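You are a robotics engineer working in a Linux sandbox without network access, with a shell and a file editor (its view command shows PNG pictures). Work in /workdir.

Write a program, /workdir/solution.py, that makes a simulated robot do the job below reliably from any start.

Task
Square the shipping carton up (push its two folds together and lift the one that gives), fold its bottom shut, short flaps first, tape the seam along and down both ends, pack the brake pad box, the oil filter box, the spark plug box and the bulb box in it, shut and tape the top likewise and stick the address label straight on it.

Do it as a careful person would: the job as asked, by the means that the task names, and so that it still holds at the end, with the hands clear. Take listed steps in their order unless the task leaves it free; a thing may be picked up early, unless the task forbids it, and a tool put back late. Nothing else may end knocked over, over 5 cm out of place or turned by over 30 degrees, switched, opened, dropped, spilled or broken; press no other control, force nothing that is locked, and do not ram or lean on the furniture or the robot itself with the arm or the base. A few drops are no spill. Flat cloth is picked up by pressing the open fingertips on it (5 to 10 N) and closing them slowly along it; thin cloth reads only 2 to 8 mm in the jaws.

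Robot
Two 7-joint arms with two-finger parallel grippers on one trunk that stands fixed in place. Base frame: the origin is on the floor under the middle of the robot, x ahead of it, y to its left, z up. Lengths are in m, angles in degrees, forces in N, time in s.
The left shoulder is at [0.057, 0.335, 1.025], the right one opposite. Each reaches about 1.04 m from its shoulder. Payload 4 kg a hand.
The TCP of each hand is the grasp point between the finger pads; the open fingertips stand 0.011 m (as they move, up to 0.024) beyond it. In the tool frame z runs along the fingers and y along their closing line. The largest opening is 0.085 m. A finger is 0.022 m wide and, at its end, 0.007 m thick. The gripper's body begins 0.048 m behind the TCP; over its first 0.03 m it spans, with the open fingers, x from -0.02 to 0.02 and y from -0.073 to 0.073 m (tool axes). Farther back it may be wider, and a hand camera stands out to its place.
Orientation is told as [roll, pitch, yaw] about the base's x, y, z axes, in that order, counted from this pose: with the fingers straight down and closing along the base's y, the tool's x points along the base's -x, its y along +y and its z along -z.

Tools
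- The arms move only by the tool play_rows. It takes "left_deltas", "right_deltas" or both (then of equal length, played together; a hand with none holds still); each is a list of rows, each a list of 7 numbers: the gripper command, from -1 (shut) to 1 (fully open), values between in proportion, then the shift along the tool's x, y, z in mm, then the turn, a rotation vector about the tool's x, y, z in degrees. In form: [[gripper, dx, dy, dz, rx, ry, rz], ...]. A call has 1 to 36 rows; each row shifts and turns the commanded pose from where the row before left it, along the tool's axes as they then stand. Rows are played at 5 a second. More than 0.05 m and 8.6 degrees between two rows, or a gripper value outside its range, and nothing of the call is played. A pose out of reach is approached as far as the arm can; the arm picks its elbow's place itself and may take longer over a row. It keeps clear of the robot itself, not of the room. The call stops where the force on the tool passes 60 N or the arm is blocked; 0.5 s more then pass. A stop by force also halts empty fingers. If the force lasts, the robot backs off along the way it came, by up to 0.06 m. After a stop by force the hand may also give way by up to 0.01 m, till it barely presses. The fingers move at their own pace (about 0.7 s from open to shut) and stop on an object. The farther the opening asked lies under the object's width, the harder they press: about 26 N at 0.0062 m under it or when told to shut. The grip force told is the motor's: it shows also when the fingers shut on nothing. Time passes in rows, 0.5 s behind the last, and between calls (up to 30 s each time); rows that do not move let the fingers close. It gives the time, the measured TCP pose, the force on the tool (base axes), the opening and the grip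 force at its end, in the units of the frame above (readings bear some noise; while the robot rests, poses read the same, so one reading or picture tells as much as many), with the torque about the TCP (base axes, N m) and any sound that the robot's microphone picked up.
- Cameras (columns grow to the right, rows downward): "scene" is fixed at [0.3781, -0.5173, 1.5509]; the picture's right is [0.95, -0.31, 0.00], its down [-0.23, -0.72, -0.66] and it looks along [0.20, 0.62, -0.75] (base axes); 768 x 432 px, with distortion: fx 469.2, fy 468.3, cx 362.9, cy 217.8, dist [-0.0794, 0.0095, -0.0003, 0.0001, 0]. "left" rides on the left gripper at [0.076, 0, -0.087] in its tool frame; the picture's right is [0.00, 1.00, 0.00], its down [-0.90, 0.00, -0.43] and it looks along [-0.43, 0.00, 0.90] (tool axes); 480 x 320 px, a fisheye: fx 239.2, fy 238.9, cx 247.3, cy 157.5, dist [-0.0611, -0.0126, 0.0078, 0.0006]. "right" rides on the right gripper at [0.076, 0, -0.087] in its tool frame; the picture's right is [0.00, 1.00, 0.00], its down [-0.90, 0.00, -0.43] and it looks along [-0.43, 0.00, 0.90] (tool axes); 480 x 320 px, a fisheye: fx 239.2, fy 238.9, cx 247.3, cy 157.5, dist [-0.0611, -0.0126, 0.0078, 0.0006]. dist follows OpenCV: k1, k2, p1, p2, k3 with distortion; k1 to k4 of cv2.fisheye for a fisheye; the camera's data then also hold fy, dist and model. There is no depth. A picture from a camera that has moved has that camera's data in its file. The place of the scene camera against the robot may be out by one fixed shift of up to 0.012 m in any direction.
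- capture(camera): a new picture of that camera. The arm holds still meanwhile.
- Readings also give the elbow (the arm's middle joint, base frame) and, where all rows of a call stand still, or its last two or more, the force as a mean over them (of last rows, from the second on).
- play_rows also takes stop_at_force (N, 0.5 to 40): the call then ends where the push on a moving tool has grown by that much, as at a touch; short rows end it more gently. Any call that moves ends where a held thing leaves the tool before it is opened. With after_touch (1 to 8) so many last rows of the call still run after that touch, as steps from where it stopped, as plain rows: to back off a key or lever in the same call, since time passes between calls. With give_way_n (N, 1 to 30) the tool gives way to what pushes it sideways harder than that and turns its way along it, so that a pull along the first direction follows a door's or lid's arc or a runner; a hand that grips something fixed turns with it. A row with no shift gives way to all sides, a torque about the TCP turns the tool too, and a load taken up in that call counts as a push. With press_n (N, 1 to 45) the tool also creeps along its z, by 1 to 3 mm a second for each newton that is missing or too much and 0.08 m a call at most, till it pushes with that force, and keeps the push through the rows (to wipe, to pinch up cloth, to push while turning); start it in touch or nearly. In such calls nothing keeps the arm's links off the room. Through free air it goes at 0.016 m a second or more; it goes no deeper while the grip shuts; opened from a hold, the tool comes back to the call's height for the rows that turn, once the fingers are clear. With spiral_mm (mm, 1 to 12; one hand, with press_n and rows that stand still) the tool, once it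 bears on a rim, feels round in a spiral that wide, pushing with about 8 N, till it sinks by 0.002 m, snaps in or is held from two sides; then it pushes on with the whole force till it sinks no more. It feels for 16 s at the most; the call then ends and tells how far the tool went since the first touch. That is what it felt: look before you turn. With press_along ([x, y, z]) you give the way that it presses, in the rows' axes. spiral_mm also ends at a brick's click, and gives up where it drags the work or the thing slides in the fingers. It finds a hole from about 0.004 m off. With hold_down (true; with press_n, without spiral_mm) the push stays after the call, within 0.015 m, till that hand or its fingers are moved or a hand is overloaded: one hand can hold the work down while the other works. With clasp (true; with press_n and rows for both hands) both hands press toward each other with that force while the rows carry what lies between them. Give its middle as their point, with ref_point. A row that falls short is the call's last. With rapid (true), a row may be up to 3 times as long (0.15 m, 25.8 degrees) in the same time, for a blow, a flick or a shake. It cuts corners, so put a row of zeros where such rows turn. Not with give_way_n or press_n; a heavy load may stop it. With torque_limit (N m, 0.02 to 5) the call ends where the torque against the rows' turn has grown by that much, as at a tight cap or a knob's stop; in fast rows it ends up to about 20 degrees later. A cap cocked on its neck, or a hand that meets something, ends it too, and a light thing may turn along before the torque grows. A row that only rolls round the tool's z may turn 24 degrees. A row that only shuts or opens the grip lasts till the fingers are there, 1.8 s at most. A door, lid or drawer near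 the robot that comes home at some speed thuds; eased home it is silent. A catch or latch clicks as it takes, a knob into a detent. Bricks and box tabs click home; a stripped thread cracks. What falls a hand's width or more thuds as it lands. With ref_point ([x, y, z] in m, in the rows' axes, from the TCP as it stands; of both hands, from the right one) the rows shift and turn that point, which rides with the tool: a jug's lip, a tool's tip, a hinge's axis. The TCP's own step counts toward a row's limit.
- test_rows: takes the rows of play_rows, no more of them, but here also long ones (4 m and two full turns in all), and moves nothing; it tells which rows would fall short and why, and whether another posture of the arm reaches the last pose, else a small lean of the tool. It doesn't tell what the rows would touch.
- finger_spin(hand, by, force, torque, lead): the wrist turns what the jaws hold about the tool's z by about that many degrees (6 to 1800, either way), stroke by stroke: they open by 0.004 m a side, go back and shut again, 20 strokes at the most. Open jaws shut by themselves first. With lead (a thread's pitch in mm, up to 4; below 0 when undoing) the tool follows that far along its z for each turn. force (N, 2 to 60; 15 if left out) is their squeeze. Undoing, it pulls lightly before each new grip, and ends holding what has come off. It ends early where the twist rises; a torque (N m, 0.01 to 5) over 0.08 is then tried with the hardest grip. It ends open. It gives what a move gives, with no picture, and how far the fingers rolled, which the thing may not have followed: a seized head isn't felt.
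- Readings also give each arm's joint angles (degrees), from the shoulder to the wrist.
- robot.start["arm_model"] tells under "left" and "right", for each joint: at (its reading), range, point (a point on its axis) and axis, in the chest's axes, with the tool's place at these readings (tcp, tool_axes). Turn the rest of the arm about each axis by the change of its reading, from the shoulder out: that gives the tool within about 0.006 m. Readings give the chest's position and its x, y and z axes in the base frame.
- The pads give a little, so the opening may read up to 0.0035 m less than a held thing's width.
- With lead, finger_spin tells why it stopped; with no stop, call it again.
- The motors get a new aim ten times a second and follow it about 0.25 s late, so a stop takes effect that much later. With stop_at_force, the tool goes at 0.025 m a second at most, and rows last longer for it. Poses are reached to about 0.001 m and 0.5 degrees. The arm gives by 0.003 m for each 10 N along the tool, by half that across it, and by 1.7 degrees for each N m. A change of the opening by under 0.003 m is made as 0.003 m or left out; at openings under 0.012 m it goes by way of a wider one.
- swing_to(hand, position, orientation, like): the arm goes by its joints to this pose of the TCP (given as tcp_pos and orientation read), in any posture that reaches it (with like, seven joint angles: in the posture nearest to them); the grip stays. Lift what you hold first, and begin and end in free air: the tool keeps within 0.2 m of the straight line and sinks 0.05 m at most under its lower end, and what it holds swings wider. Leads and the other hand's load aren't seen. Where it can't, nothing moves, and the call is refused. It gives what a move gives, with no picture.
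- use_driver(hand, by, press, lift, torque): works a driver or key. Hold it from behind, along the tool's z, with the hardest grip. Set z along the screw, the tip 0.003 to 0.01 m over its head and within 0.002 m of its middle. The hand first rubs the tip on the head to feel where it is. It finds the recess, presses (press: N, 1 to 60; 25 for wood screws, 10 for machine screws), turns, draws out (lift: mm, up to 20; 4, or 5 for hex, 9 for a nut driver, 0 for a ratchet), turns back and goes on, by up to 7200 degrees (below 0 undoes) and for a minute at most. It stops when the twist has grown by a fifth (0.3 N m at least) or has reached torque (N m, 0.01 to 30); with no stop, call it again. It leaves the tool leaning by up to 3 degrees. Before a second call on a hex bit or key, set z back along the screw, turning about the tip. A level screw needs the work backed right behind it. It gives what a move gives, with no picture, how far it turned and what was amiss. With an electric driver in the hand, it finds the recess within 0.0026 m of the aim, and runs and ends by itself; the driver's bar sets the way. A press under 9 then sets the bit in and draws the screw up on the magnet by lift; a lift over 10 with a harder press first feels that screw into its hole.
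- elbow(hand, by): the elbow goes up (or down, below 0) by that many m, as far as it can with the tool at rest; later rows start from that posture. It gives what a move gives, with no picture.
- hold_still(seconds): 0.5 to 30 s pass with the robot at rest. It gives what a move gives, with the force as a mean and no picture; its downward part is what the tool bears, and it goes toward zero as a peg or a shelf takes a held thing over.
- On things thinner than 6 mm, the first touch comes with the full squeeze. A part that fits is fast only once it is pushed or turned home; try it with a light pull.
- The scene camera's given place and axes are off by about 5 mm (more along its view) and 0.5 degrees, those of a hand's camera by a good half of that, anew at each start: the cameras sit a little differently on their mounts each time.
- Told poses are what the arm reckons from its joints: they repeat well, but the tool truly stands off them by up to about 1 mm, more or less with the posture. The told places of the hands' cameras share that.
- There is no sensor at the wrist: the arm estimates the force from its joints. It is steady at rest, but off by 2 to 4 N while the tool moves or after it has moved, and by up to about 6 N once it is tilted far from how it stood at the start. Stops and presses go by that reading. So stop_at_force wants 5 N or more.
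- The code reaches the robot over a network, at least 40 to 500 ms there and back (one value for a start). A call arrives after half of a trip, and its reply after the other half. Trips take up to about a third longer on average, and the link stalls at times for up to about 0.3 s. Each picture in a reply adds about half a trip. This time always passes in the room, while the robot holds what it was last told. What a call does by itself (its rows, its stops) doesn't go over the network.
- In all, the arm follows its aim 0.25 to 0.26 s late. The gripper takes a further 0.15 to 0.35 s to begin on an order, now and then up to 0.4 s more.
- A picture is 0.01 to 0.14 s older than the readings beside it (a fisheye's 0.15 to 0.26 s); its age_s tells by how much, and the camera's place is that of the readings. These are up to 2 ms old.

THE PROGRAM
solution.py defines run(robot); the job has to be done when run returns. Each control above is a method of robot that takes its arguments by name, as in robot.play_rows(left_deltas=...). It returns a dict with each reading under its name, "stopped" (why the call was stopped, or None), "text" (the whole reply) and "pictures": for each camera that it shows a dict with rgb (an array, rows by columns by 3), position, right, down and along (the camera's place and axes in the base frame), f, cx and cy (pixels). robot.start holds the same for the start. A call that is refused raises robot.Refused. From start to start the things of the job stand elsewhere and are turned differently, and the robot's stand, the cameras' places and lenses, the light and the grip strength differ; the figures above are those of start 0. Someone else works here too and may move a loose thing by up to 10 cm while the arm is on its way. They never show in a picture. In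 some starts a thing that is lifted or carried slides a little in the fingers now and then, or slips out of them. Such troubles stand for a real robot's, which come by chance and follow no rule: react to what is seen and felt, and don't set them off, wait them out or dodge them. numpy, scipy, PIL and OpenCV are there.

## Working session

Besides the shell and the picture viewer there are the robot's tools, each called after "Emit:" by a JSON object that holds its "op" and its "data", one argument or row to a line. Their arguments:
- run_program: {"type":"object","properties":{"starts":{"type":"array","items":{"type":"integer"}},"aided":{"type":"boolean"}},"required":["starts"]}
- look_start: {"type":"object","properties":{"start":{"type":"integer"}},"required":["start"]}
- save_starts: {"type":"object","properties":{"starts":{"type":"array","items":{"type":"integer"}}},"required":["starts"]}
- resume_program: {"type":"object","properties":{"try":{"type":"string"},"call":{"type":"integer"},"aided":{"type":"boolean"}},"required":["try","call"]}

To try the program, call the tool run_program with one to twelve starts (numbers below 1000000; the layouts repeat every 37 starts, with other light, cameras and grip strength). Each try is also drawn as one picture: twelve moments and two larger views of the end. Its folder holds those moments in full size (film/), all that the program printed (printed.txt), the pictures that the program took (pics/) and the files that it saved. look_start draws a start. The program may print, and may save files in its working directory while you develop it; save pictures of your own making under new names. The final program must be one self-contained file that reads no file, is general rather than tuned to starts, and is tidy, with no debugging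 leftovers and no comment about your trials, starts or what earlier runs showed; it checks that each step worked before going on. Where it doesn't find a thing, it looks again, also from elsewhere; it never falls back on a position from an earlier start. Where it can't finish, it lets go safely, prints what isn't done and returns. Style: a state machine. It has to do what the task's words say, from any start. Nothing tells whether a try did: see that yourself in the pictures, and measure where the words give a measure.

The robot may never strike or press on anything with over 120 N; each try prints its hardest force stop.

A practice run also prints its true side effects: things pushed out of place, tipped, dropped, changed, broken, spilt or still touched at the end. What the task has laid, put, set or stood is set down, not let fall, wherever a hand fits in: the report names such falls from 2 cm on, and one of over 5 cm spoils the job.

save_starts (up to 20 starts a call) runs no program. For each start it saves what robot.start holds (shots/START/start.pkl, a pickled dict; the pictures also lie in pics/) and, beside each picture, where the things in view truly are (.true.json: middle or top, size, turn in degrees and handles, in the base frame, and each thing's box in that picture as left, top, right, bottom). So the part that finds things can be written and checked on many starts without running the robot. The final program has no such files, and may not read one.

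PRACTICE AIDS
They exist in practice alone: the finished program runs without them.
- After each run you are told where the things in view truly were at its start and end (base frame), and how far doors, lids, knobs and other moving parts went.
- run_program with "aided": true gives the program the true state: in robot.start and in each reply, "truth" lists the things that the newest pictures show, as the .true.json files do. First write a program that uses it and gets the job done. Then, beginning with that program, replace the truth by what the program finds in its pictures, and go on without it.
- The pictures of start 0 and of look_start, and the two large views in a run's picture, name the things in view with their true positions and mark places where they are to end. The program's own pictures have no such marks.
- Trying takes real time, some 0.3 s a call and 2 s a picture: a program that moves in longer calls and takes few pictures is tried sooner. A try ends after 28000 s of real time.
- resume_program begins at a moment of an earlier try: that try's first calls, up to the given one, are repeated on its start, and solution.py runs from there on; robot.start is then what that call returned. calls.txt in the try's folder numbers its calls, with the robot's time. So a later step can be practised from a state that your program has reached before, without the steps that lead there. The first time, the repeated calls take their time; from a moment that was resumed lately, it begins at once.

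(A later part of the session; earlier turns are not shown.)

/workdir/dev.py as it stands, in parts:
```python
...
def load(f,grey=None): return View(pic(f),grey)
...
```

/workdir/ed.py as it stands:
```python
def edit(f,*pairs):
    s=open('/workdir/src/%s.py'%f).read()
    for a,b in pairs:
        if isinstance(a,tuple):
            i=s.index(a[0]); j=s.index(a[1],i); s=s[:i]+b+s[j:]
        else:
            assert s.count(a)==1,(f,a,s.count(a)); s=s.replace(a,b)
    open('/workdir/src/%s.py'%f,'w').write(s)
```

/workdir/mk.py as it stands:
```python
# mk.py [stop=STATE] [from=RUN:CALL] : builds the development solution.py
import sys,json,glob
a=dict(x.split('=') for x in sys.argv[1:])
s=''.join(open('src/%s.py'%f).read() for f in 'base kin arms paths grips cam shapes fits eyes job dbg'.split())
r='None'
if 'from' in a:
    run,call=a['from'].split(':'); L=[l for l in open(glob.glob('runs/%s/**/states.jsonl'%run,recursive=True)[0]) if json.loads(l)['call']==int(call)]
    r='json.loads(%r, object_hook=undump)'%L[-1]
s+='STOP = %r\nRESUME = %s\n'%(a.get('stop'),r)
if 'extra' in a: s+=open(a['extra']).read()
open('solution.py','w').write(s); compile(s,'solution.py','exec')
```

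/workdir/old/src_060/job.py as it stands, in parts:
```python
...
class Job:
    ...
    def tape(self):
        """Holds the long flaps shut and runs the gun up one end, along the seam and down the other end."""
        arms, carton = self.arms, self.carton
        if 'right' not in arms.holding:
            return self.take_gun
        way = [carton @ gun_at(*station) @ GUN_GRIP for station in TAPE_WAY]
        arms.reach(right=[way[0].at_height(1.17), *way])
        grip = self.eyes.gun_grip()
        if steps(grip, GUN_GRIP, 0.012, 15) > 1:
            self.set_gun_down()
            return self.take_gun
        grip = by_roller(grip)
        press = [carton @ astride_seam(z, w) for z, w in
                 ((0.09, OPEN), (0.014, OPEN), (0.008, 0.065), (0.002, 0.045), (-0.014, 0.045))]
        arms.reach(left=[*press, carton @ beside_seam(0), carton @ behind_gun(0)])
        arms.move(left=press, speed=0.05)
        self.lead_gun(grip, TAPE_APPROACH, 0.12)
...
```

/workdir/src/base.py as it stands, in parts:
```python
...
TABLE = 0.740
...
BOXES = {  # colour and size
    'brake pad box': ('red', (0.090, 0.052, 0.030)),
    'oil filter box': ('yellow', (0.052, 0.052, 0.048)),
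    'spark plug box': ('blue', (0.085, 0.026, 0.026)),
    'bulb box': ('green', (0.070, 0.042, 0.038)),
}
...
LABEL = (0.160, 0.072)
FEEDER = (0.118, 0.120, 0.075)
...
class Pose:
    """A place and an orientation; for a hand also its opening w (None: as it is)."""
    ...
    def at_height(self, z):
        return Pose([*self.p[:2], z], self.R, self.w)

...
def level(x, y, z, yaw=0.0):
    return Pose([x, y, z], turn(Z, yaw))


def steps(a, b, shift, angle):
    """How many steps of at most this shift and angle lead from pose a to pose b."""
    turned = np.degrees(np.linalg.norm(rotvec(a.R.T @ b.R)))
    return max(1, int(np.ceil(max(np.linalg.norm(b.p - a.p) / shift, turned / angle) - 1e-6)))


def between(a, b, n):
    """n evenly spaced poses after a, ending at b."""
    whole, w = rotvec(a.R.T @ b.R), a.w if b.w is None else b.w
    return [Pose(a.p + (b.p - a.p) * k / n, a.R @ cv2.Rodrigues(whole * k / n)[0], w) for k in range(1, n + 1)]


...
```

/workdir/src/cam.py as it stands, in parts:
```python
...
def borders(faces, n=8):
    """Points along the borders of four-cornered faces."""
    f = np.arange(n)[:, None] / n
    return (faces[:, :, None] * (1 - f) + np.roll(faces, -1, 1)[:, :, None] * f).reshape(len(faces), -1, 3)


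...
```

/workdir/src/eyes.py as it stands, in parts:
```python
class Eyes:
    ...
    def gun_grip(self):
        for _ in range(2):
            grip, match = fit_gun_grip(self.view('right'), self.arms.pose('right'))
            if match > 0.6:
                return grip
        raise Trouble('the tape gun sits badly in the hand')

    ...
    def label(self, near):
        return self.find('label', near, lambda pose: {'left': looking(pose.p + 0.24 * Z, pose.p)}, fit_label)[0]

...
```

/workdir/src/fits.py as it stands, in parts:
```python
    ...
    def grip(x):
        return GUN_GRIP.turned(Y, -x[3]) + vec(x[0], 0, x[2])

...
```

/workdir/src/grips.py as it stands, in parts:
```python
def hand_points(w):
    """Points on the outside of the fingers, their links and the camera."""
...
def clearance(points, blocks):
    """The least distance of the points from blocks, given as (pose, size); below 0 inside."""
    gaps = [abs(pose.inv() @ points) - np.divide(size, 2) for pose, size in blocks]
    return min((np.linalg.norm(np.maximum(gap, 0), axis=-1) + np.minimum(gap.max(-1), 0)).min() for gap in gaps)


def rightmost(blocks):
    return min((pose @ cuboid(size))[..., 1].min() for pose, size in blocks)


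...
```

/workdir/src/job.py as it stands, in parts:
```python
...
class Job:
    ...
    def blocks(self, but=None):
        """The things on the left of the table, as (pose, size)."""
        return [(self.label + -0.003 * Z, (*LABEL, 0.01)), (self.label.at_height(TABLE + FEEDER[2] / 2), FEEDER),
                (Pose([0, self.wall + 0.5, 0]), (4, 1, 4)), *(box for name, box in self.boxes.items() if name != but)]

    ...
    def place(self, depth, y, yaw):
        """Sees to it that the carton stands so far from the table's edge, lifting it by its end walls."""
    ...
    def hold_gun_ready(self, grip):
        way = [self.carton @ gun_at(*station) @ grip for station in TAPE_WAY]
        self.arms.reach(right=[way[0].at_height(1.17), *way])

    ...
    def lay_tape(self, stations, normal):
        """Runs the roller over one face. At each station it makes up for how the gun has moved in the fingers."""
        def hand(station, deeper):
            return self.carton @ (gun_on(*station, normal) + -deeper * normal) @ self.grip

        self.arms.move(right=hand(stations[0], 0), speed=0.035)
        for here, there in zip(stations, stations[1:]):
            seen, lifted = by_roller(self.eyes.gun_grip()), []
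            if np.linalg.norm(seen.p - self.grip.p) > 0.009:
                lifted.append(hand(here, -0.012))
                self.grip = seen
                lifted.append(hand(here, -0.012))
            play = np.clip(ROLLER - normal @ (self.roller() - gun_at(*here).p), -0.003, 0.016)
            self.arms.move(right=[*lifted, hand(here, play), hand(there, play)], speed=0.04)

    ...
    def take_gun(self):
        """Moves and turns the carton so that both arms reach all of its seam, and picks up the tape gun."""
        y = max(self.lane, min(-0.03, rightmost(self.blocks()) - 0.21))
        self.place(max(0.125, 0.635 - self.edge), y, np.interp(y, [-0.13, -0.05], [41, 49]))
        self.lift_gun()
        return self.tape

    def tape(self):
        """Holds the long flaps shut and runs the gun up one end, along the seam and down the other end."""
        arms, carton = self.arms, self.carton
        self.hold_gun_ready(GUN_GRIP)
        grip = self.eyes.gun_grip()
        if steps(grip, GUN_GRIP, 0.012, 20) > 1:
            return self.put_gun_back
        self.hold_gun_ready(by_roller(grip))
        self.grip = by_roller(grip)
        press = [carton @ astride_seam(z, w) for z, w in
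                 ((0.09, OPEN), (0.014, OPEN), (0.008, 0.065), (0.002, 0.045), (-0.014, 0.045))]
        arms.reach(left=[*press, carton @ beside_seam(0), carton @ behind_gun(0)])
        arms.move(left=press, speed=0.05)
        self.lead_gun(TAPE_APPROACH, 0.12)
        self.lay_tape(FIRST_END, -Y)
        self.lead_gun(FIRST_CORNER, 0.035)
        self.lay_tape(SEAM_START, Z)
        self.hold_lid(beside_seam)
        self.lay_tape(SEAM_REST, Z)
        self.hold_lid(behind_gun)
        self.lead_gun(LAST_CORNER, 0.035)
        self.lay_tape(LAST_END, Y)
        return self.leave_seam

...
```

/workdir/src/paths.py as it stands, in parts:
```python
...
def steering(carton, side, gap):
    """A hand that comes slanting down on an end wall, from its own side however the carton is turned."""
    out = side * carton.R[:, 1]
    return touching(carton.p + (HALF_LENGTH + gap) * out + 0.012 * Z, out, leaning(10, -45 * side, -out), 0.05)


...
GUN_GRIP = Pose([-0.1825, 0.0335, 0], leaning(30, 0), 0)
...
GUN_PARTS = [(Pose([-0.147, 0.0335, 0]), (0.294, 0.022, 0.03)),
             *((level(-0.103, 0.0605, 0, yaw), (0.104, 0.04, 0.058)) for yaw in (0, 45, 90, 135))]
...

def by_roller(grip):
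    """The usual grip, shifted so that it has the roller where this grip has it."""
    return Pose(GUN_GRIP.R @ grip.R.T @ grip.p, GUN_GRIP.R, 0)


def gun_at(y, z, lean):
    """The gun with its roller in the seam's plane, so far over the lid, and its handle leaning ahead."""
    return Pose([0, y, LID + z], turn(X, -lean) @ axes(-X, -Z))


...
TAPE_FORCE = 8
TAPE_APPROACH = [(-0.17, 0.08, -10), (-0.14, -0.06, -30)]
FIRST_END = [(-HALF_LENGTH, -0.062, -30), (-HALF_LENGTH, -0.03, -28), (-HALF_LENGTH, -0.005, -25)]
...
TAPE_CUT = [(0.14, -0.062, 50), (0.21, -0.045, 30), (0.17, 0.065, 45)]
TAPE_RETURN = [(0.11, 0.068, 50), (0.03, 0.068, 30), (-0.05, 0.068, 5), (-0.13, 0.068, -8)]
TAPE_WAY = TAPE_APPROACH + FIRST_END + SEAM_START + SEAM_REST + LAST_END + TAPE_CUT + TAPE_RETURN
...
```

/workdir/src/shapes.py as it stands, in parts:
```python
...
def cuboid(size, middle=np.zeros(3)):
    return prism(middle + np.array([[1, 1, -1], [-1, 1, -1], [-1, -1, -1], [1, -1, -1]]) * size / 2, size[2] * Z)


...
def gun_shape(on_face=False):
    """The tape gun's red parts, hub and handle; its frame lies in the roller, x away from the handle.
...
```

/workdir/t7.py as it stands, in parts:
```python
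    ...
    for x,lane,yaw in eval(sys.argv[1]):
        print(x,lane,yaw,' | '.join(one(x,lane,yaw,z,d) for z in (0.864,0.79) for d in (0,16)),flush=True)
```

View /workdir/v/a.png

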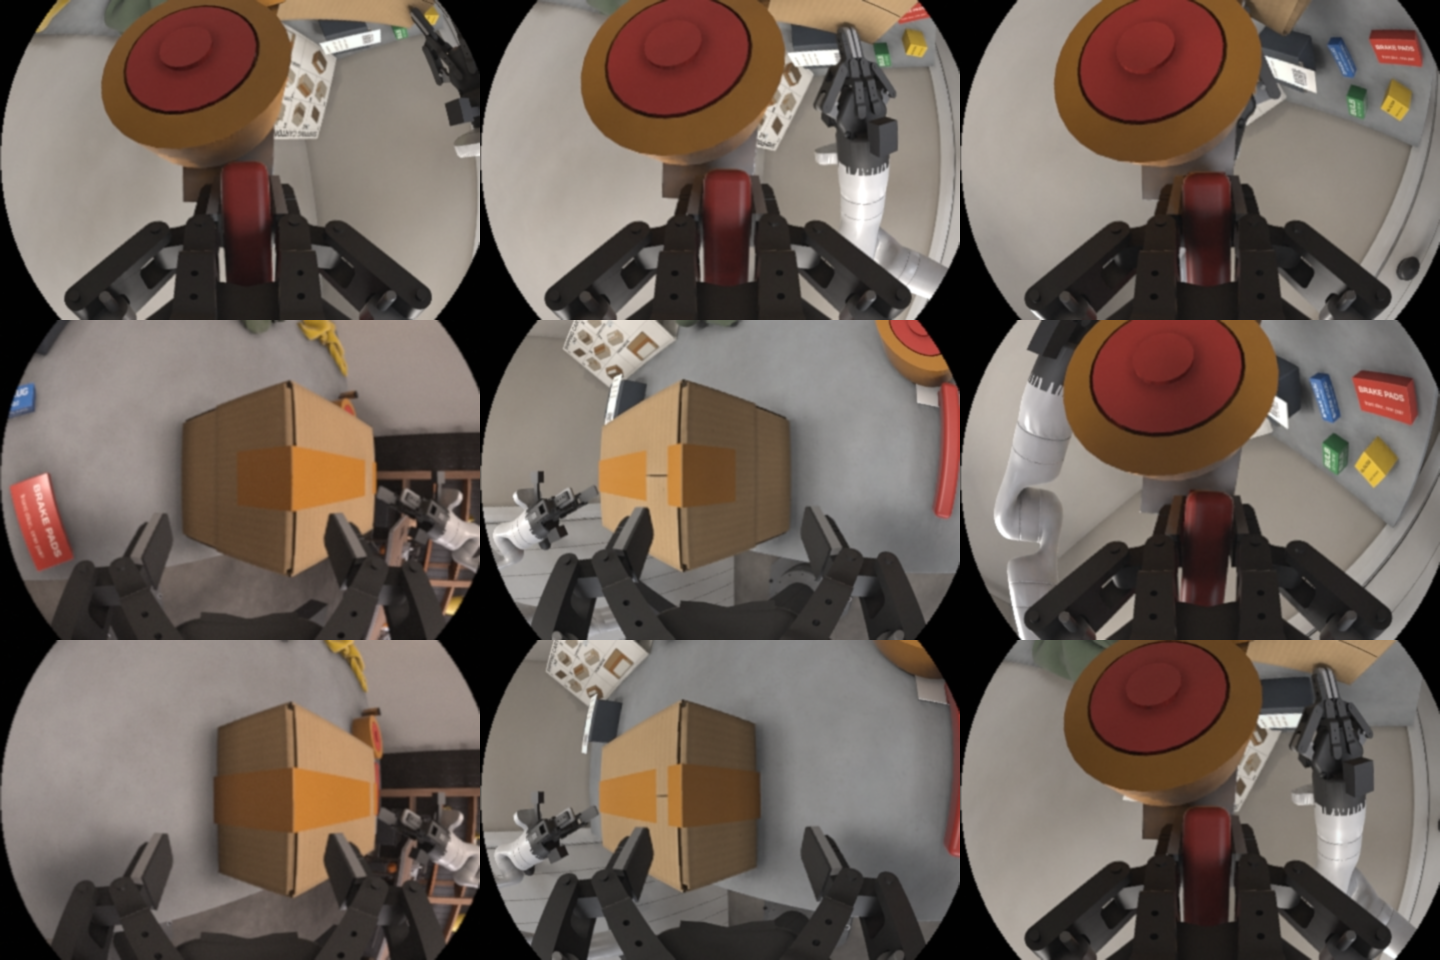

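```bash
cd /workdir && python3 - <<'E'
from ed import *
edit('paths',(("def by_roller","def gun_at"),'''def by_roller(grip, seen):
    """The grip, shifted so that it has the roller where the grip seen has it."""
    return Pose(grip.R @ seen.R.T @ seen.p, grip.R, 0)


'''))
edit('job',("by_roller(self.eyes.gun_grip()), []","by_roller(self.grip, self.eyes.gun_grip()), []"),("""        self.hold_gun_ready(by_roller(grip))
        self.grip = by_roller(grip)
""","""        self.hold_gun_ready(grip)
        self.grip = grip
"""))
E
sed -i 's/for d in (0,16)/for d in (-4,10,19)/' t7.py
(timeout 560 python3 t7.py "[(.635,-.15,41),(.635,-.11,43),(.635,-.09,45),(.66,-.09,45)]" > d1.txt &); timeout 560 python3 t7.py "[(.635,-.05,49),(.635,-.03,49),(.635,0.0,49),(.66,-.05,49)]" > d2.txt; sleep 5; cat d1.txt d2.txt; for r in runs/06[234]*; do grep -A1 "^# tape" $r/out.txt | grep grip | awk -v r=$r '{for(i=1;i<=NF;i++) if($i=="droop") printf "%s ",$(i+1); f=$NF} END{printf "F%s; ",f}'; done
```

```text
0.635 -0.15 41  0.8  2.8 173 134 s3 |  0.8  4.6 162 123 s4 |  0.8  3.3 132 126 s5 |  1.1  1.7 175 137 s4 |  1.1  3.5 172 127 s4 |  1.1  3.0 144 125 s5
0.635 -0.11 43  0.8  1.6 174 131 s3 |  0.8  3.9 154 122 s4 |  0.8  4.3 118 128 s4 |  1.4  1.5 175 133 s3 |  2.0  4.3 172 123 s4 |  1.3  3.0 154 128 s4
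0.635 -0.09 45  0.9  1.4 174 130 s3 |  0.9  3.4 152 122 s4 | FAIL  right arm's reach |  0.7  1.4 174 132 s3 |  0.7  3.7 173 123 s3 | FAIL  right arm's reach
0.635 -0.05 49  0.9  2.0 174 129 s3 |  0.9  3.3 150 123 s4 | FAIL  right arm's reach |  0.7  1.6 175 130 s3 |  0.7  3.4 172 123 s4 | FAIL  right arm's reach
0.635 -0.03 49  0.9  1.0 175 126 s3 |  0.9  3.2 140 124 s4 | FAIL  right arm's reach |  0.7  1.9 175 127 s3 |  0.7  4.8 172 124 s3 | FAIL  right arm's reach
0.635 0.0 49  2.6  0.9 166 121 s3 |  2.6  3.2 118 124 s4 | FAIL  right arm's reach |  0.7  2.4 174 123 s3 |  0.7  3.2 157 124 s4 | FAIL  right arm's reach
0.66 -0.05 49  1.2  1.9 175 127 s3 | FAIL  right arm's reach | FAIL  right arm's reach |  0.7  2.1 174 127 s3 | FAIL  right arm's reach | FAIL  right arm's reach
3.1 -0.3 F27.9; -0.5 0.1 F34.7; -0.4 -0.4 F32.8; 0.5 F30.0; 12.9 F20.5; 0.2 -0.3 F35.3; -0.2 -0.1 F34.4; 1.6 0.4 F24.6; 0.4 1.2 F23.5; 0.6 0.5 F41.8; 0.5 1.2 F29.5; 0.4 0.3 F43.6; 10.7 4.3 F22.8; 4.6 12.4 12.3 12.6 12.6 7.3 F20.8; 1.0 10.8 F25.0; 2.4 1.9 F23.6; 0.5 0.9 F24.7; 0.8 0.3 F38.1; 10.2 13.4 11.4 18.9 F21.4; -0.2 -0.2 F32.7; 2.2 2.5 F24.5; 0.3 1.2 F25.5; 0.6 1.4 F36.7; 0.3 0.4 F35.1; 
```

```bash
cd /workdir && python3 - <<'E'
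from ed import *
edit('paths',("TAPE_APPROACH = [(-0.17, 0.08, -10), (-0.14, -0.06, -30)]","TAPE_APPROACH = [(-0.155, 0.075, 0), (-0.15, 0, -12), (-0.14, -0.06, -30)]"),("(-0.13, 0.068, -8)]","(-0.13, 0.068, 0)]"))
E
sed -i 's/for d in (-4,10,19)/for d in (-2,15)/' t7.py
(timeout 560 python3 t7.py "[(.62,-.14,41),(.62,-.11,44),(.62,-.08,47),(.6,-.08,47),(.65,-.08,45),(.66,-.05,46)]" > d1.txt &); timeout 560 python3 t7.py "[(.62,-.05,49),(.62,-.05,52),(.6,-.05,50),(.635,-.05,49),(.635,-.08,47),(.66,-.08,44)]" > d2.txt; sleep 5; cat d1.txt d2.txt; python3 -c "
import json; L=json.load(open('layouts.json')); print(sorted(round(v['edge'],3) for v in L.values()))"
```

```text
0.62 -0.14 41  0.8  2.6 174 132 s3 |  0.8  3.9 147 124 s4 |  1.3  1.8 174 136 s4 |  1.3  3.7 156 124 s5
0.62 -0.11 44  0.8  2.0 174 131 s3 |  0.8  3.5 151 125 s4 |  2.0  1.3 174 134 s3 |  1.6  3.4 170 125 s4
0.62 -0.08 47  0.8  1.5 174 131 s3 |  0.8  3.2 150 126 s4 |  0.6  1.5 174 133 s3 |  0.6  3.5 171 126 s4
0.6 -0.08 47  0.7  2.3 174 132 s3 |  0.7  3.6 157 126 s4 |  0.7  1.5 174 135 s3 |  0.7  3.5 171 126 s4
0.65 -0.08 45  1.1  2.1 174 126 s3 |  1.1  8.4 122 126 s4 |  0.7  1.3 174 128 s3 |  0.7  3.1 162 126 s4
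0.62 -0.05 49  0.9  1.1 174 128 s3 |  0.9  3.1 141 127 s4 |  0.6  1.5 174 131 s3 |  0.6  3.1 171 127 s4
0.62 -0.05 52  0.9  2.2 174 132 s3 | FAIL  right arm's reach |  0.6  1.5 174 133 s3 |  0.6  4.1 171 127 s4
0.6 -0.05 50  0.8  1.7 174 131 s3 |  0.8  3.3 155 127 s4 |  0.5  1.7 174 133 s3 |  0.5  3.3 171 127 s4
0.635 -0.05 49  0.9  1.0 174 128 s3 | FAIL  right arm's reach |  0.7  1.4 174 129 s3 |  0.7  3.1 171 127 s4
0.635 -0.08 47  0.9  1.3 174 130 s3 |  0.9  3.2 141 126 s4 |  0.7  1.3 174 131 s3 |  0.7  3.2 171 126 s4
0.66 -0.08 44  3.2  2.1 169 124 s3 | FAIL  right arm's reach |  0.7  1.2 174 126 s3 |  0.7  3.1 149 126 s4
[0.416, 0.426, 0.426, 0.426, 0.426, 0.426, 0.426, 0.426, 0.426, 0.426, 0.426, 0.428, 0.428, 0.428, 0.428, 0.428, 0.428, 0.428, 0.428, 0.428, 0.428, 0.428, 0.428, 0.428, 0.43, 0.43, 0.43, 0.43, 0.43, 0.434, 0.472, 0.474, 0.476, 0.48, 0.48, 0.486, 0.534]
```

```bash
cd /workdir && python3 - <<'E'
from ed import *
edit('job',('''        y = max(self.lane, min(-0.03, rightmost(self.blocks()) - 0.21))
        self.place(max(0.125, 0.635 - self.edge), y, np.interp(y, [-0.13, -0.05], [41, 49]))
''','''        y = min(-0.05, max(self.lane, rightmost(self.blocks()) - 0.21))
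        self.place(max(0.115, 0.612 - self.edge), y, np.interp(y, [-0.14, -0.05], [41, 49]))
'''),("steps(grip, GUN_GRIP, 0.012, 20)","steps(grip, GUN_GRIP, 0.012, 15)"))
E
cat > t.py <<'E'
from dev import *
LAY=json.load(open('layouts.json')); o=[]
for N in range(37):
    L=LAY[str(N)]; label=level(*L['label']); boxes={k:(level(*v),BOXES[k][1]) for k,v in L['boxes'].items()}; gun=level(*L['gun'])
    B=[(label + -0.003 * Z, (*LABEL, 0.01)), (label.at_height(TABLE + FEEDER[2] / 2), FEEDER)]
    lane=(rightmost(B+list(boxes.values())) + (gun @ gun_shape())[..., 1].max() + 0.017) / 2
    G=[(gun @ part, size) for part, size in GUN_PARTS]
    y=min(-0.05,max(lane,rightmost(B)-0.21)); C=level(max(L['edge']+.115,.612),y,0.79,np.interp(y,[-0.14, -0.05], [41, 49])); C0=level(L['edge']+.12,lane,0.79)
    P=np.vstack([np.vstack([steering(c,s,0.022)@hand_points(0.05) for s in (1,-1)]+[(c@borders(cuboid((.157,.227,.1)))).reshape(-1,3)]) for c in between(C0,C,5)])
    o.append('%d: %.0f %.0f/%.0f'%(N,1000*lane,1000*clearance(P,G),1000*clearance(P,B)))
print('; '.join(o))
E
python3 t.py; (DROOP=13 timeout 560 python3 dry.py 33 27 17 22 15 > d1.txt &) ; timeout 560 python3 dry.py 33 15 32 0 5 > d2.txt; sleep 5; cat d1.txt d2.txt | grep -v "Bstand\|label\|put_gun" | cut -c1-120; python3 mk.py
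```

```text
0: -97 49/124; 1: -115 66/113; 2: -108 38/116; 3: -89 60/143; 4: -88 49/136; 5: -77 45/114; 6: -57 51/135; 7: -88 39/135; 8: -37 25/119; 9: -83 43/123; 10: -85 51/121; 11: -64 41/144; 12: -62 37/82; 13: -97 101/157; 14: -91 66/141; 15: -61 48/125; 16: -107 60/124; 17: 28 1/129; 18: -113 80/151; 19: -77 32/113; 20: -87 46/120; 21: -56 45/151; 22: -65 34/96; 23: -63 41/97; 24: -91 54/82; 25: -113 60/120; 26: -100 44/126; 27: -122 67/126; 28: -61 45/119; 29: -82 25/119; 30: -110 47/146; 31: -77 54/119; 32: -104 44/117; 33: 5 18/127; 34: -45 24/127; 35: -127 67/105; 36: -63 27/113
== 33 t=738  swings 22
   Btape:289/lead_gun:112       str 1.6 1.0 aa 0.111 hh  35 wall 0.176 sw 9.000
== 27 t=744  swings 17
   Ttake_box:350                str 3.2 0.5 aa 0.504 hh 999 wall -0.004 sw 0.074
== 17 t=729  swings 19
== 22 t=732  swings 19
== 33 t=739  swings 20
== 15 t=699  swings 8
== 32 t=724  swings 11
== 0 t=727  swings 17
== 5 t=715  swings 15
```

```bash
cd /workdir && python3 - <<'E'
from ed import *
edit('job',('''        y = min(-0.05, max(self.lane, rightmost(self.blocks()) - 0.21))
        self.place(max(0.115, 0.612 - self.edge), y, np.interp(y, [-0.14, -0.05], [41, 49]))
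''','''        y = np.clip(-0.06, self.lane - 0.035, max(self.lane, rightmost(self.blocks()) - 0.21))
        self.place(max(0.115, 0.61 - self.edge), y, np.interp(y, [-0.14, -0.06, 0], [41, 49, 52]))
'''))
E
(DROOP=13 timeout 560 python3 dry.py 33 17 8 34 > d1.txt &) ; timeout 560 python3 dry.py 33 17 32 13  > d2.txt; sleep 5; cat d1.txt d2.txt | grep -v "Bstand\|label\|put_gun" | cut -c1-120; python3 mk.py
```

```text
== 33 t=738  swings 22
   Btape:289/lead_gun:112       str 1.6 1.1 aa 0.111 hh  35 wall 0.176 sw 9.000
== 17 t=729  swings 19
== 8 t=717  swings 12
== 34 t=718  swings 16
== 33 t=739  swings 20
== 17 t=723  swings 17
== 32 t=724  swings 11
== 13 t=716  swings 9
```

Emit:
{"op": "run_program", "data": {
  "starts": [27,17,22,33],
  "aided": true
}}

```text
start 27: the program ran to its end; ended at 1602 s after 682 calls; force stops 0; side effects: none; picture: runs/065_start27/film.png
truly, at the start (base frame, m): shipping carton middle [0.615, 0.01, 0.742], turned -90.0 degrees; brake pad box middle [0.503, 0.173, 0.755], turned -166.0 degrees; shipping carton inside top [0.572, 0.01, 0.818], turned -90.0 degrees; oil filter box middle [0.507, 0.302, 0.764], turned -110.0 degrees; spark plug box middle [0.626, 0.233, 0.753], turned -80.0 degrees; bulb box middle [0.611, 0.362, 0.759], turned -93.0 degrees; address label middle [0.753, 0.24, 0.815], turned -104.0 degrees; shipping carton back bottom flap middle [0.528, -0.14, 0.751], turned to 0.0 degrees (shut 90.0, open 0.0); shipping carton front bottom flap middle [0.528, 0.01, 0.742], turned to 0.0 degrees (shut 90.0, open 0.0); shipping carton right bottom flap middle [0.532, -0.175, 0.744], turned to -0.0 degrees (shut 90.0, open 0.0); shipping carton left bottom flap middle [0.532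, 0.045, 0.748], turned to 0.0 degrees (shut 90.0, open 0.0); shipping carton back wall middle [0.614, -0.14, 0.751], turned to 178.0 degrees (shut 90.0, open 0.0); shipping carton right wall middle [0.614, -0.175, 0.744], turned to 2.0 degrees (shut 90.0, open 0.0); shipping carton left wall middle [0.615, 0.045, 0.748], turned to 2.0 degrees (shut 90.0, open 0.0); label feeder middle [0.756, 0.239, 0.777], turned -104.0 degrees; shipping carton back top flap middle [0.701, -0.14, 0.751], turned to 0.0 degrees (shut 90.0, open 0.0)
truly, at the end (base frame, m): shipping carton middle [0.621, -0.128, 0.79], turned -91.0 degrees; address label middle [0.585, -0.128, 0.84], turned 179.0 degrees; red tape gun middle [0.656, -0.445, 0.769], turned -10.0 degrees; shipping carton left top flap middle [0.545, -0.053, 0.834], turned to 90.0 degrees (shut 90.0, open 0.0); shipping carton back top flap middle [0.505, -0.126, 0.838], turned to 90.2 degrees (shut 90.0, open 0.0); shipping carton right wall middle [0.542, -0.238, 0.79], turned to 89.8 degrees (shut 90.0, open 0.0); shipping carton right top flap middle [0.543, -0.2, 0.834], turned to 90.0 degrees (shut 90.0, open 0.0); shipping carton front top flap middle [0.583, -0.127, 0.838], turned to 90.3 degrees (shut 90.0, open 0.0); shipping carton back wall middle [0.467, -0.125, 0.79], turned to 90.2 degrees (shut 90.0, open 0.0); label feeder middle [0.743, 0.241, 0.777], turned -105.0 degrees; polishing cloth middle [0.973, -0.451, 0.757], its own corners [[0.946, -0.309, 0.741], [0.953, -0.431, 0.741], [0.91, -0.571, 0.741], [1.068, -0.551, 0.741]], 33% lying open
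truly, parts that move: shipping carton back bottom flap turns from 90 (shut) to 0 (open) degrees: 0 at the start, 0 to 90.3 on the way, 90 at the end; shipping carton front bottom flap turns from 90 (shut) to 0 (open) degrees: 0 at the start, 0 to 90.3 on the way, 90 at the end; shipping carton right bottom flap turns from 90 (shut) to 0 (open) degrees: -0 at the start, -0 to 92.2 on the way, 89.7 at the end; shipping carton left bottom flap turns from 90 (shut) to 0 (open) degrees: 0 at the start, 0 to 103.7 on the way, 89.7 at the end; shipping carton back wall turns from 90 (shut) to 0 (open) degrees: 178 at the start, 47 to 178 on the way, 90.2 at the end; shipping carton right wall turns from 90 (shut) to 0 (open) degrees: 2 at the start, 2 to 133 on the way, 89.8 at the end; shipping carton left wall turns from 90 (shut) to 0 (open) degrees: 2 at the start, 2 to 133 on the way, 89.8 at the end; shipping carton back top flap turns from 90 (shut) to 0 (open) degrees: 0 at the start, -1.5 to 90.3 on the way, 90.2 at the end
tape: stopped in row 11 (right hand): the arm was blocked (forearm on the robot's body); the commanded pose is now the measured one
tape: the work is out of the right arm's reach
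take_box: the oil filter box is not where it was

start 17: the program ran to its end; ended at 1000 s after 414 calls; force stops 0; side effects: none; picture: runs/065_start17/film.png
truly, at the start (base frame, m): brake pad box middle [0.486, 0.294, 0.755], turned -82.0 degrees; shipping carton inside top [0.544, 0.125, 0.818], turned -89.0 degrees; oil filter box middle [0.538, 0.4, 0.764], turned -90.0 degrees; spark plug box middle [0.618, 0.328, 0.753], turned -128.0 degrees; bulb box middle [0.618, 0.432, 0.759], turned -69.0 degrees; address label middle [0.765, 0.344, 0.815], turned -69.0 degrees; shipping carton back bottom flap middle [0.504, -0.026, 0.751], turned to 0.0 degrees (shut 90.0, open 0.0); shipping carton right bottom flap middle [0.508, -0.061, 0.744], turned to -0.0 degrees (shut 90.0, open 0.0); shipping carton front bottom flap middle [0.5, 0.124, 0.742], turned to 0.0 degrees (shut 90.0, open 0.0); label feeder middle [0.767, 0.345, 0.777], turned -69.0 degrees; shipping carton left bottom flap middle [0.503, 0.159, 0.748], turned to 0.0 degrees (shut 90.0, open 0.0); shipping carton back wall middle [0.59, -0.024, 0.751], turned to 178.0 degrees (shut 90.0, open 0.0); shipping carton right wall middle [0.591, -0.06, 0.744], turned to 2.0 degrees (shut 90.0, open 0.0); shipping carton left wall middle [0.586, 0.161, 0.748], turned to 2.0 degrees (shut 90.0, open 0.0)
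truly, at the end (base frame, m): shipping carton middle [0.617, 0.028, 0.79], turned -91.0 degrees; address label middle [0.58, 0.025, 0.84], turned 180.0 degrees; red tape gun middle [0.711, -0.256, 0.769], turned 13.0 degrees; shipping carton left top flap middle [0.541, 0.102, 0.834], turned to 90.0 degrees (shut 90.0, open 0.0); shipping carton back top flap middle [0.502, 0.029, 0.838], turned to 90.2 degrees (shut 90.0, open 0.0); shipping carton right wall middle [0.539, -0.083, 0.79], turned to 89.8 degrees (shut 90.0, open 0.0); shipping carton right top flap middle [0.54, -0.045, 0.834], turned to 90.0 degrees (shut 90.0, open 0.0); shipping carton front top flap middle [0.579, 0.028, 0.838], turned to 90.3 degrees (shut 90.0, open 0.0); shipping carton back wall middle [0.464, 0.029, 0.79], turned to 90.2 degrees (shut 90.0, open 0.0); polishing cloth middle [0.973, -0.351, 0.757], its own corners [[0.946, -0.209, 0.741], [0.953, -0.331, 0.741], [0.91, -0.471, 0.741], [1.068, -0.451, 0.741]], 33% lying open; label feeder middle [0.754, 0.341, 0.777], turned -69.0 degrees; green work shorts middle [0.951, -0.016, 0.77], its own corners (two of the hem, then the upper outer ends) [[0.902, -0.007, 0.741], [0.906, -0.118, 0.741], [1.024, -0.139, 0.744], [1.048, 0.002, 0.743]], the middle of its top edge [0.974, -0.096, 0.741], 19% lying open
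truly, parts that move: shipping carton back bottom flap turns from 90 (shut) to 0 (open) degrees: 0 at the start, 0 to 90.3 on the way, 90 at the end; shipping carton right bottom flap turns from 90 (shut) to 0 (open) degrees: -0 at the start, -0 to 95.6 on the way, 89.7 at the end; shipping carton front bottom flap turns from 90 (shut) to 0 (open) degrees: 0 at the start, 0 to 90.3 on the way, 90 at the end; shipping carton left bottom flap turns from 90 (shut) to 0 (open) degrees: 0 at the start, 0 to 110.1 on the way, 89.7 at the end; shipping carton back wall turns from 90 (shut) to 0 (open) degrees: 178 at the start, 47.2 to 178 on the way, 90.2 at the end; shipping carton right wall turns from 90 (shut) to 0 (open) degrees: 2 at the start, 2 to 132.8 on the way, 89.8 at the end; shipping carton left wall turns from 90 (shut) to 0 (open) degrees: 2 at the start, 2 to 132.8 on the way, 89.8 at the end; shipping carton right top flap turns from 90 (shut) to 0 (open) degrees: -0 at the start, -0 to 93.3 on the way, 90 at the end

start 22: the program ran to its end; ended at 954 s after 469 calls; force stops 0; side effects: none; picture: runs/065_start22/film.png
truly, at the start (base frame, m): shipping carton middle [0.566, 0.021, 0.742], turned -94.0 degrees; brake pad box middle [0.507, 0.211, 0.755], turned -8.0 degrees; shipping carton inside top [0.524, 0.024, 0.818], turned -94.0 degrees; oil filter box middle [0.498, 0.314, 0.764], turned -93.0 degrees; spark plug box middle [0.604, 0.234, 0.753], turned -99.0 degrees; bulb box middle [0.597, 0.336, 0.759], turned -71.0 degrees; address label middle [0.742, 0.235, 0.815], turned -74.0 degrees; shipping carton back wall middle [0.555, -0.129, 0.751], turned to 178.0 degrees (shut 90.0, open 0.0); shipping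 carton back bottom flap middle [0.469, -0.122, 0.751], turned to 0.0 degrees (shut 90.0, open 0.0); shipping carton right wall middle [0.552, -0.164, 0.744], turned to 2.0 degrees (shut 90.0, open 0.0); shipping carton right bottom flap middle [0.47, -0.157, 0.744], turned to -0.0 degrees (shut 90.0, open 0.0); shipping carton back top flap middle [0.641, -0.136, 0.751], turned to 0.0 degrees (shut 90.0, open 0.0); shipping carton right top flap middle [0.634, -0.17, 0.744], turned to -0.0 degrees (shut 90.0, open 0.0); shipping carton front bottom flap middle [0.48, 0.027, 0.742], turned to 0.0 degrees (shut 90.0, open 0.0); shipping carton left wall middle [0.569, 0.056, 0.748], turned to 2.0 degrees (shut 90.0, open 0.0); shipping carton left bottom flap middle [0.487, 0.062, 0.748], turned to 0.0 degrees (shut 90.0, open 0.0)
truly, at the end (base frame, m): shipping carton middle [0.62, -0.063, 0.79], turned -90.0 degrees; address label middle [0.579, -0.068, 0.84], turned 177.0 degrees; red tape gun middle [0.649, -0.354, 0.769], turned 13.0 degrees; shipping carton left top flap middle [0.543, 0.011, 0.834], turned to 89.9 degrees (shut 90.0, open 0.0); shipping carton right wall middle [0.542, -0.175, 0.79], turned to 89.9 degrees (shut 90.0, open 0.0); shipping carton back top flap middle [0.504, -0.063, 0.838], turned to 90.2 degrees (shut 90.0, open 0.0); shipping carton right top flap middle [0.543, -0.136, 0.834], turned to 89.9 degrees (shut 90.0, open 0.0); shipping carton front top flap middle [0.581, -0.063, 0.838], turned to 90.2 degrees (shut 90.0, open 0.0); shipping carton back wall middle [0.466, -0.063, 0.79], turned to 90.1 degrees (shut 90.0, open 0.0); label feeder middle [0.734, 0.23, 0.777], turned -79.0 degrees
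truly, parts that move: shipping carton back wall turns from 90 (shut) to 0 (open) degrees: 178 at the start, 46.7 to 178 on the way, 90.1 at the end; shipping carton back bottom flap turns from 90 (shut) to 0 (open) degrees: 0 at the start, 0 to 90.3 on the way, 90 at the end; shipping carton right wall turns from 90 (shut) to 0 (open) degrees: 2 at the start, 2 to 133.3 on the way, 89.9 at the end; shipping carton right bottom flap turns from 90 (shut) to 0 (open) degrees: -0 at the start, -0 to 95.9 on the way, 89.7 at the end; shipping carton back top flap turns from 90 (shut) to 0 (open) degrees: 0 at the start, -1.5 to 90.3 on the way, 90.2 at the end; shipping carton right top flap turns from 90 (shut) to 0 (open) degrees: -0 at the start, -0 to 91.7 on the way, 89.9 at the end; shipping carton front bottom flap turns from 90 (shut) to 0 (open) degrees: 0 at the start, 0 to 90.3 on the way, 90 at the end; shipping carton left wall turns from 90 (shut) to 0 (open) degrees: 2 at the start, 2 to 133.3 on the way, 89.9 at the end

start 33: the program ran to its end; ended at 920 s after 429 calls; force stops 0; side effects: none; picture: runs/065_start33/film.png
truly, at the start (base frame, m): brake pad box middle [0.514, 0.267, 0.755], turned 1.0 degrees; shipping carton inside top [0.546, 0.106, 0.818], turned -102.0 degrees; oil filter box middle [0.499, 0.373, 0.764], turned -76.0 degrees; spark plug box middle [0.627, 0.279, 0.753], turned 176.0 degrees; bulb box middle [0.604, 0.383, 0.759], turned -113.0 degrees; address label middle [0.76, 0.315, 0.815], turned -72.0 degrees; shipping carton back bottom flap middle [0.472, -0.032, 0.751], turned to 0.0 degrees (shut 90.0, open 0.0); shipping carton right bottom flap middle [0.469, -0.067, 0.744], turned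 to -0.0 degrees (shut 90.0, open 0.0); shipping carton back wall middle [0.557, -0.049, 0.751], turned to 178.0 degrees (shut 90.0, open 0.0); shipping carton front bottom flap middle [0.502, 0.115, 0.742], turned to 0.0 degrees (shut 90.0, open 0.0); shipping carton right wall middle [0.55, -0.084, 0.744], turned to 2.0 degrees (shut 90.0, open 0.0); shipping carton left bottom flap middle [0.513, 0.149, 0.748], turned to 0.0 degrees (shut 90.0, open 0.0); shipping carton left wall middle [0.594, 0.132, 0.748], turned to 2.0 degrees (shut 90.0, open 0.0); label feeder middle [0.763, 0.316, 0.777], turned -72.0 degrees; shipping carton back top flap middle [0.641, -0.066, 0.751], turned to 0.0 degrees (shut 90.0, open 0.0); shipping carton right top flap middle [0.63, -0.1, 0.744], turned to -0.0 degrees (shut 90.0, open 0.0)
truly, at the end (base frame, m): shipping carton middle [0.611, -0.003, 0.79], turned -91.0 degrees; address label middle [0.574, -0.008, 0.84], turned 179.0 degrees; red tape gun middle [0.713, -0.306, 0.769], turned 2.0 degrees; shipping carton left top flap middle [0.536, 0.071, 0.834], turned to 90.0 degrees (shut 90.0, open 0.0); shipping carton back top flap middle [0.496, -0.002, 0.838], turned to 90.2 degrees (shut 90.0, open 0.0); shipping carton left wall middle [0.536, 0.11, 0.79], turned to 89.8 degrees (shut 90.0, open 0.0); shipping carton front top flap middle [0.573, -0.003, 0.838], turned to 90.3 degrees (shut 90.0, open 0.0); shipping carton right wall middle [0.533, -0.114, 0.79], turned to 89.8 degrees (shut 90.0, open 0.0); shipping carton right top flap middle [0.533, -0.076, 0.834], turned to 90.0 degrees (shut 90.0, open 0.0); shipping carton back wall middle [0.458, -0.001, 0.79], turned to 90.2 degrees (shut 90.0, open 0.0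); polishing cloth middle [0.973, -0.401, 0.757], its own corners [[0.946, -0.259, 0.741], [0.953, -0.381, 0.741], [0.91, -0.521, 0.741], [1.068, -0.501, 0.741]], 33% lying open; label feeder middle [0.75, 0.314, 0.777], turned -72.0 degrees; green work shorts middle [0.951, -0.066, 0.77], its own corners (two of the hem, then the upper outer ends) [[0.902, -0.057, 0.741], [0.906, -0.168, 0.741], [1.024, -0.189, 0.744], [1.048, -0.048, 0.743]], the middle of its top edge [0.974, -0.146, 0.741], 19% lying open
truly, parts that move: shipping carton back bottom flap turns from 90 (shut) to 0 (open) degrees: 0 at the start, 0 to 90.3 on the way, 90 at the end; shipping carton right bottom flap turns from 90 (shut) to 0 (open) degrees: -0 at the start, -0 to 94.3 on the way, 89.7 at the end; shipping carton back wall turns from 90 (shut) to 0 (open) degrees: 178 at the start, 47.4 to 178 on the way, 90.2 at the end; shipping carton front bottom flap turns from 90 (shut) to 0 (open) degrees: 0 at the start, 0 to 90.3 on the way, 90 at the end; shipping carton right wall turns from 90 (shut) to 0 (open) degrees: 2 at the start, 2 to 132.6 on the way, 89.8 at the end; shipping carton left bottom flap turns from 90 (shut) to 0 (open) degrees: 0 at the start, 0 to 104.8 on the way, 89.7 at the end; shipping carton left wall turns from 90 (shut) to 0 (open) degrees: 2 at the start, 2 to 132.6 on the way, 89.8 at the end; shipping carton back top flap turns from 90 (shut) to 0 (open) degrees: 0 at the start, -0.3 to 90.3 on the way, 90.2 at the end
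```

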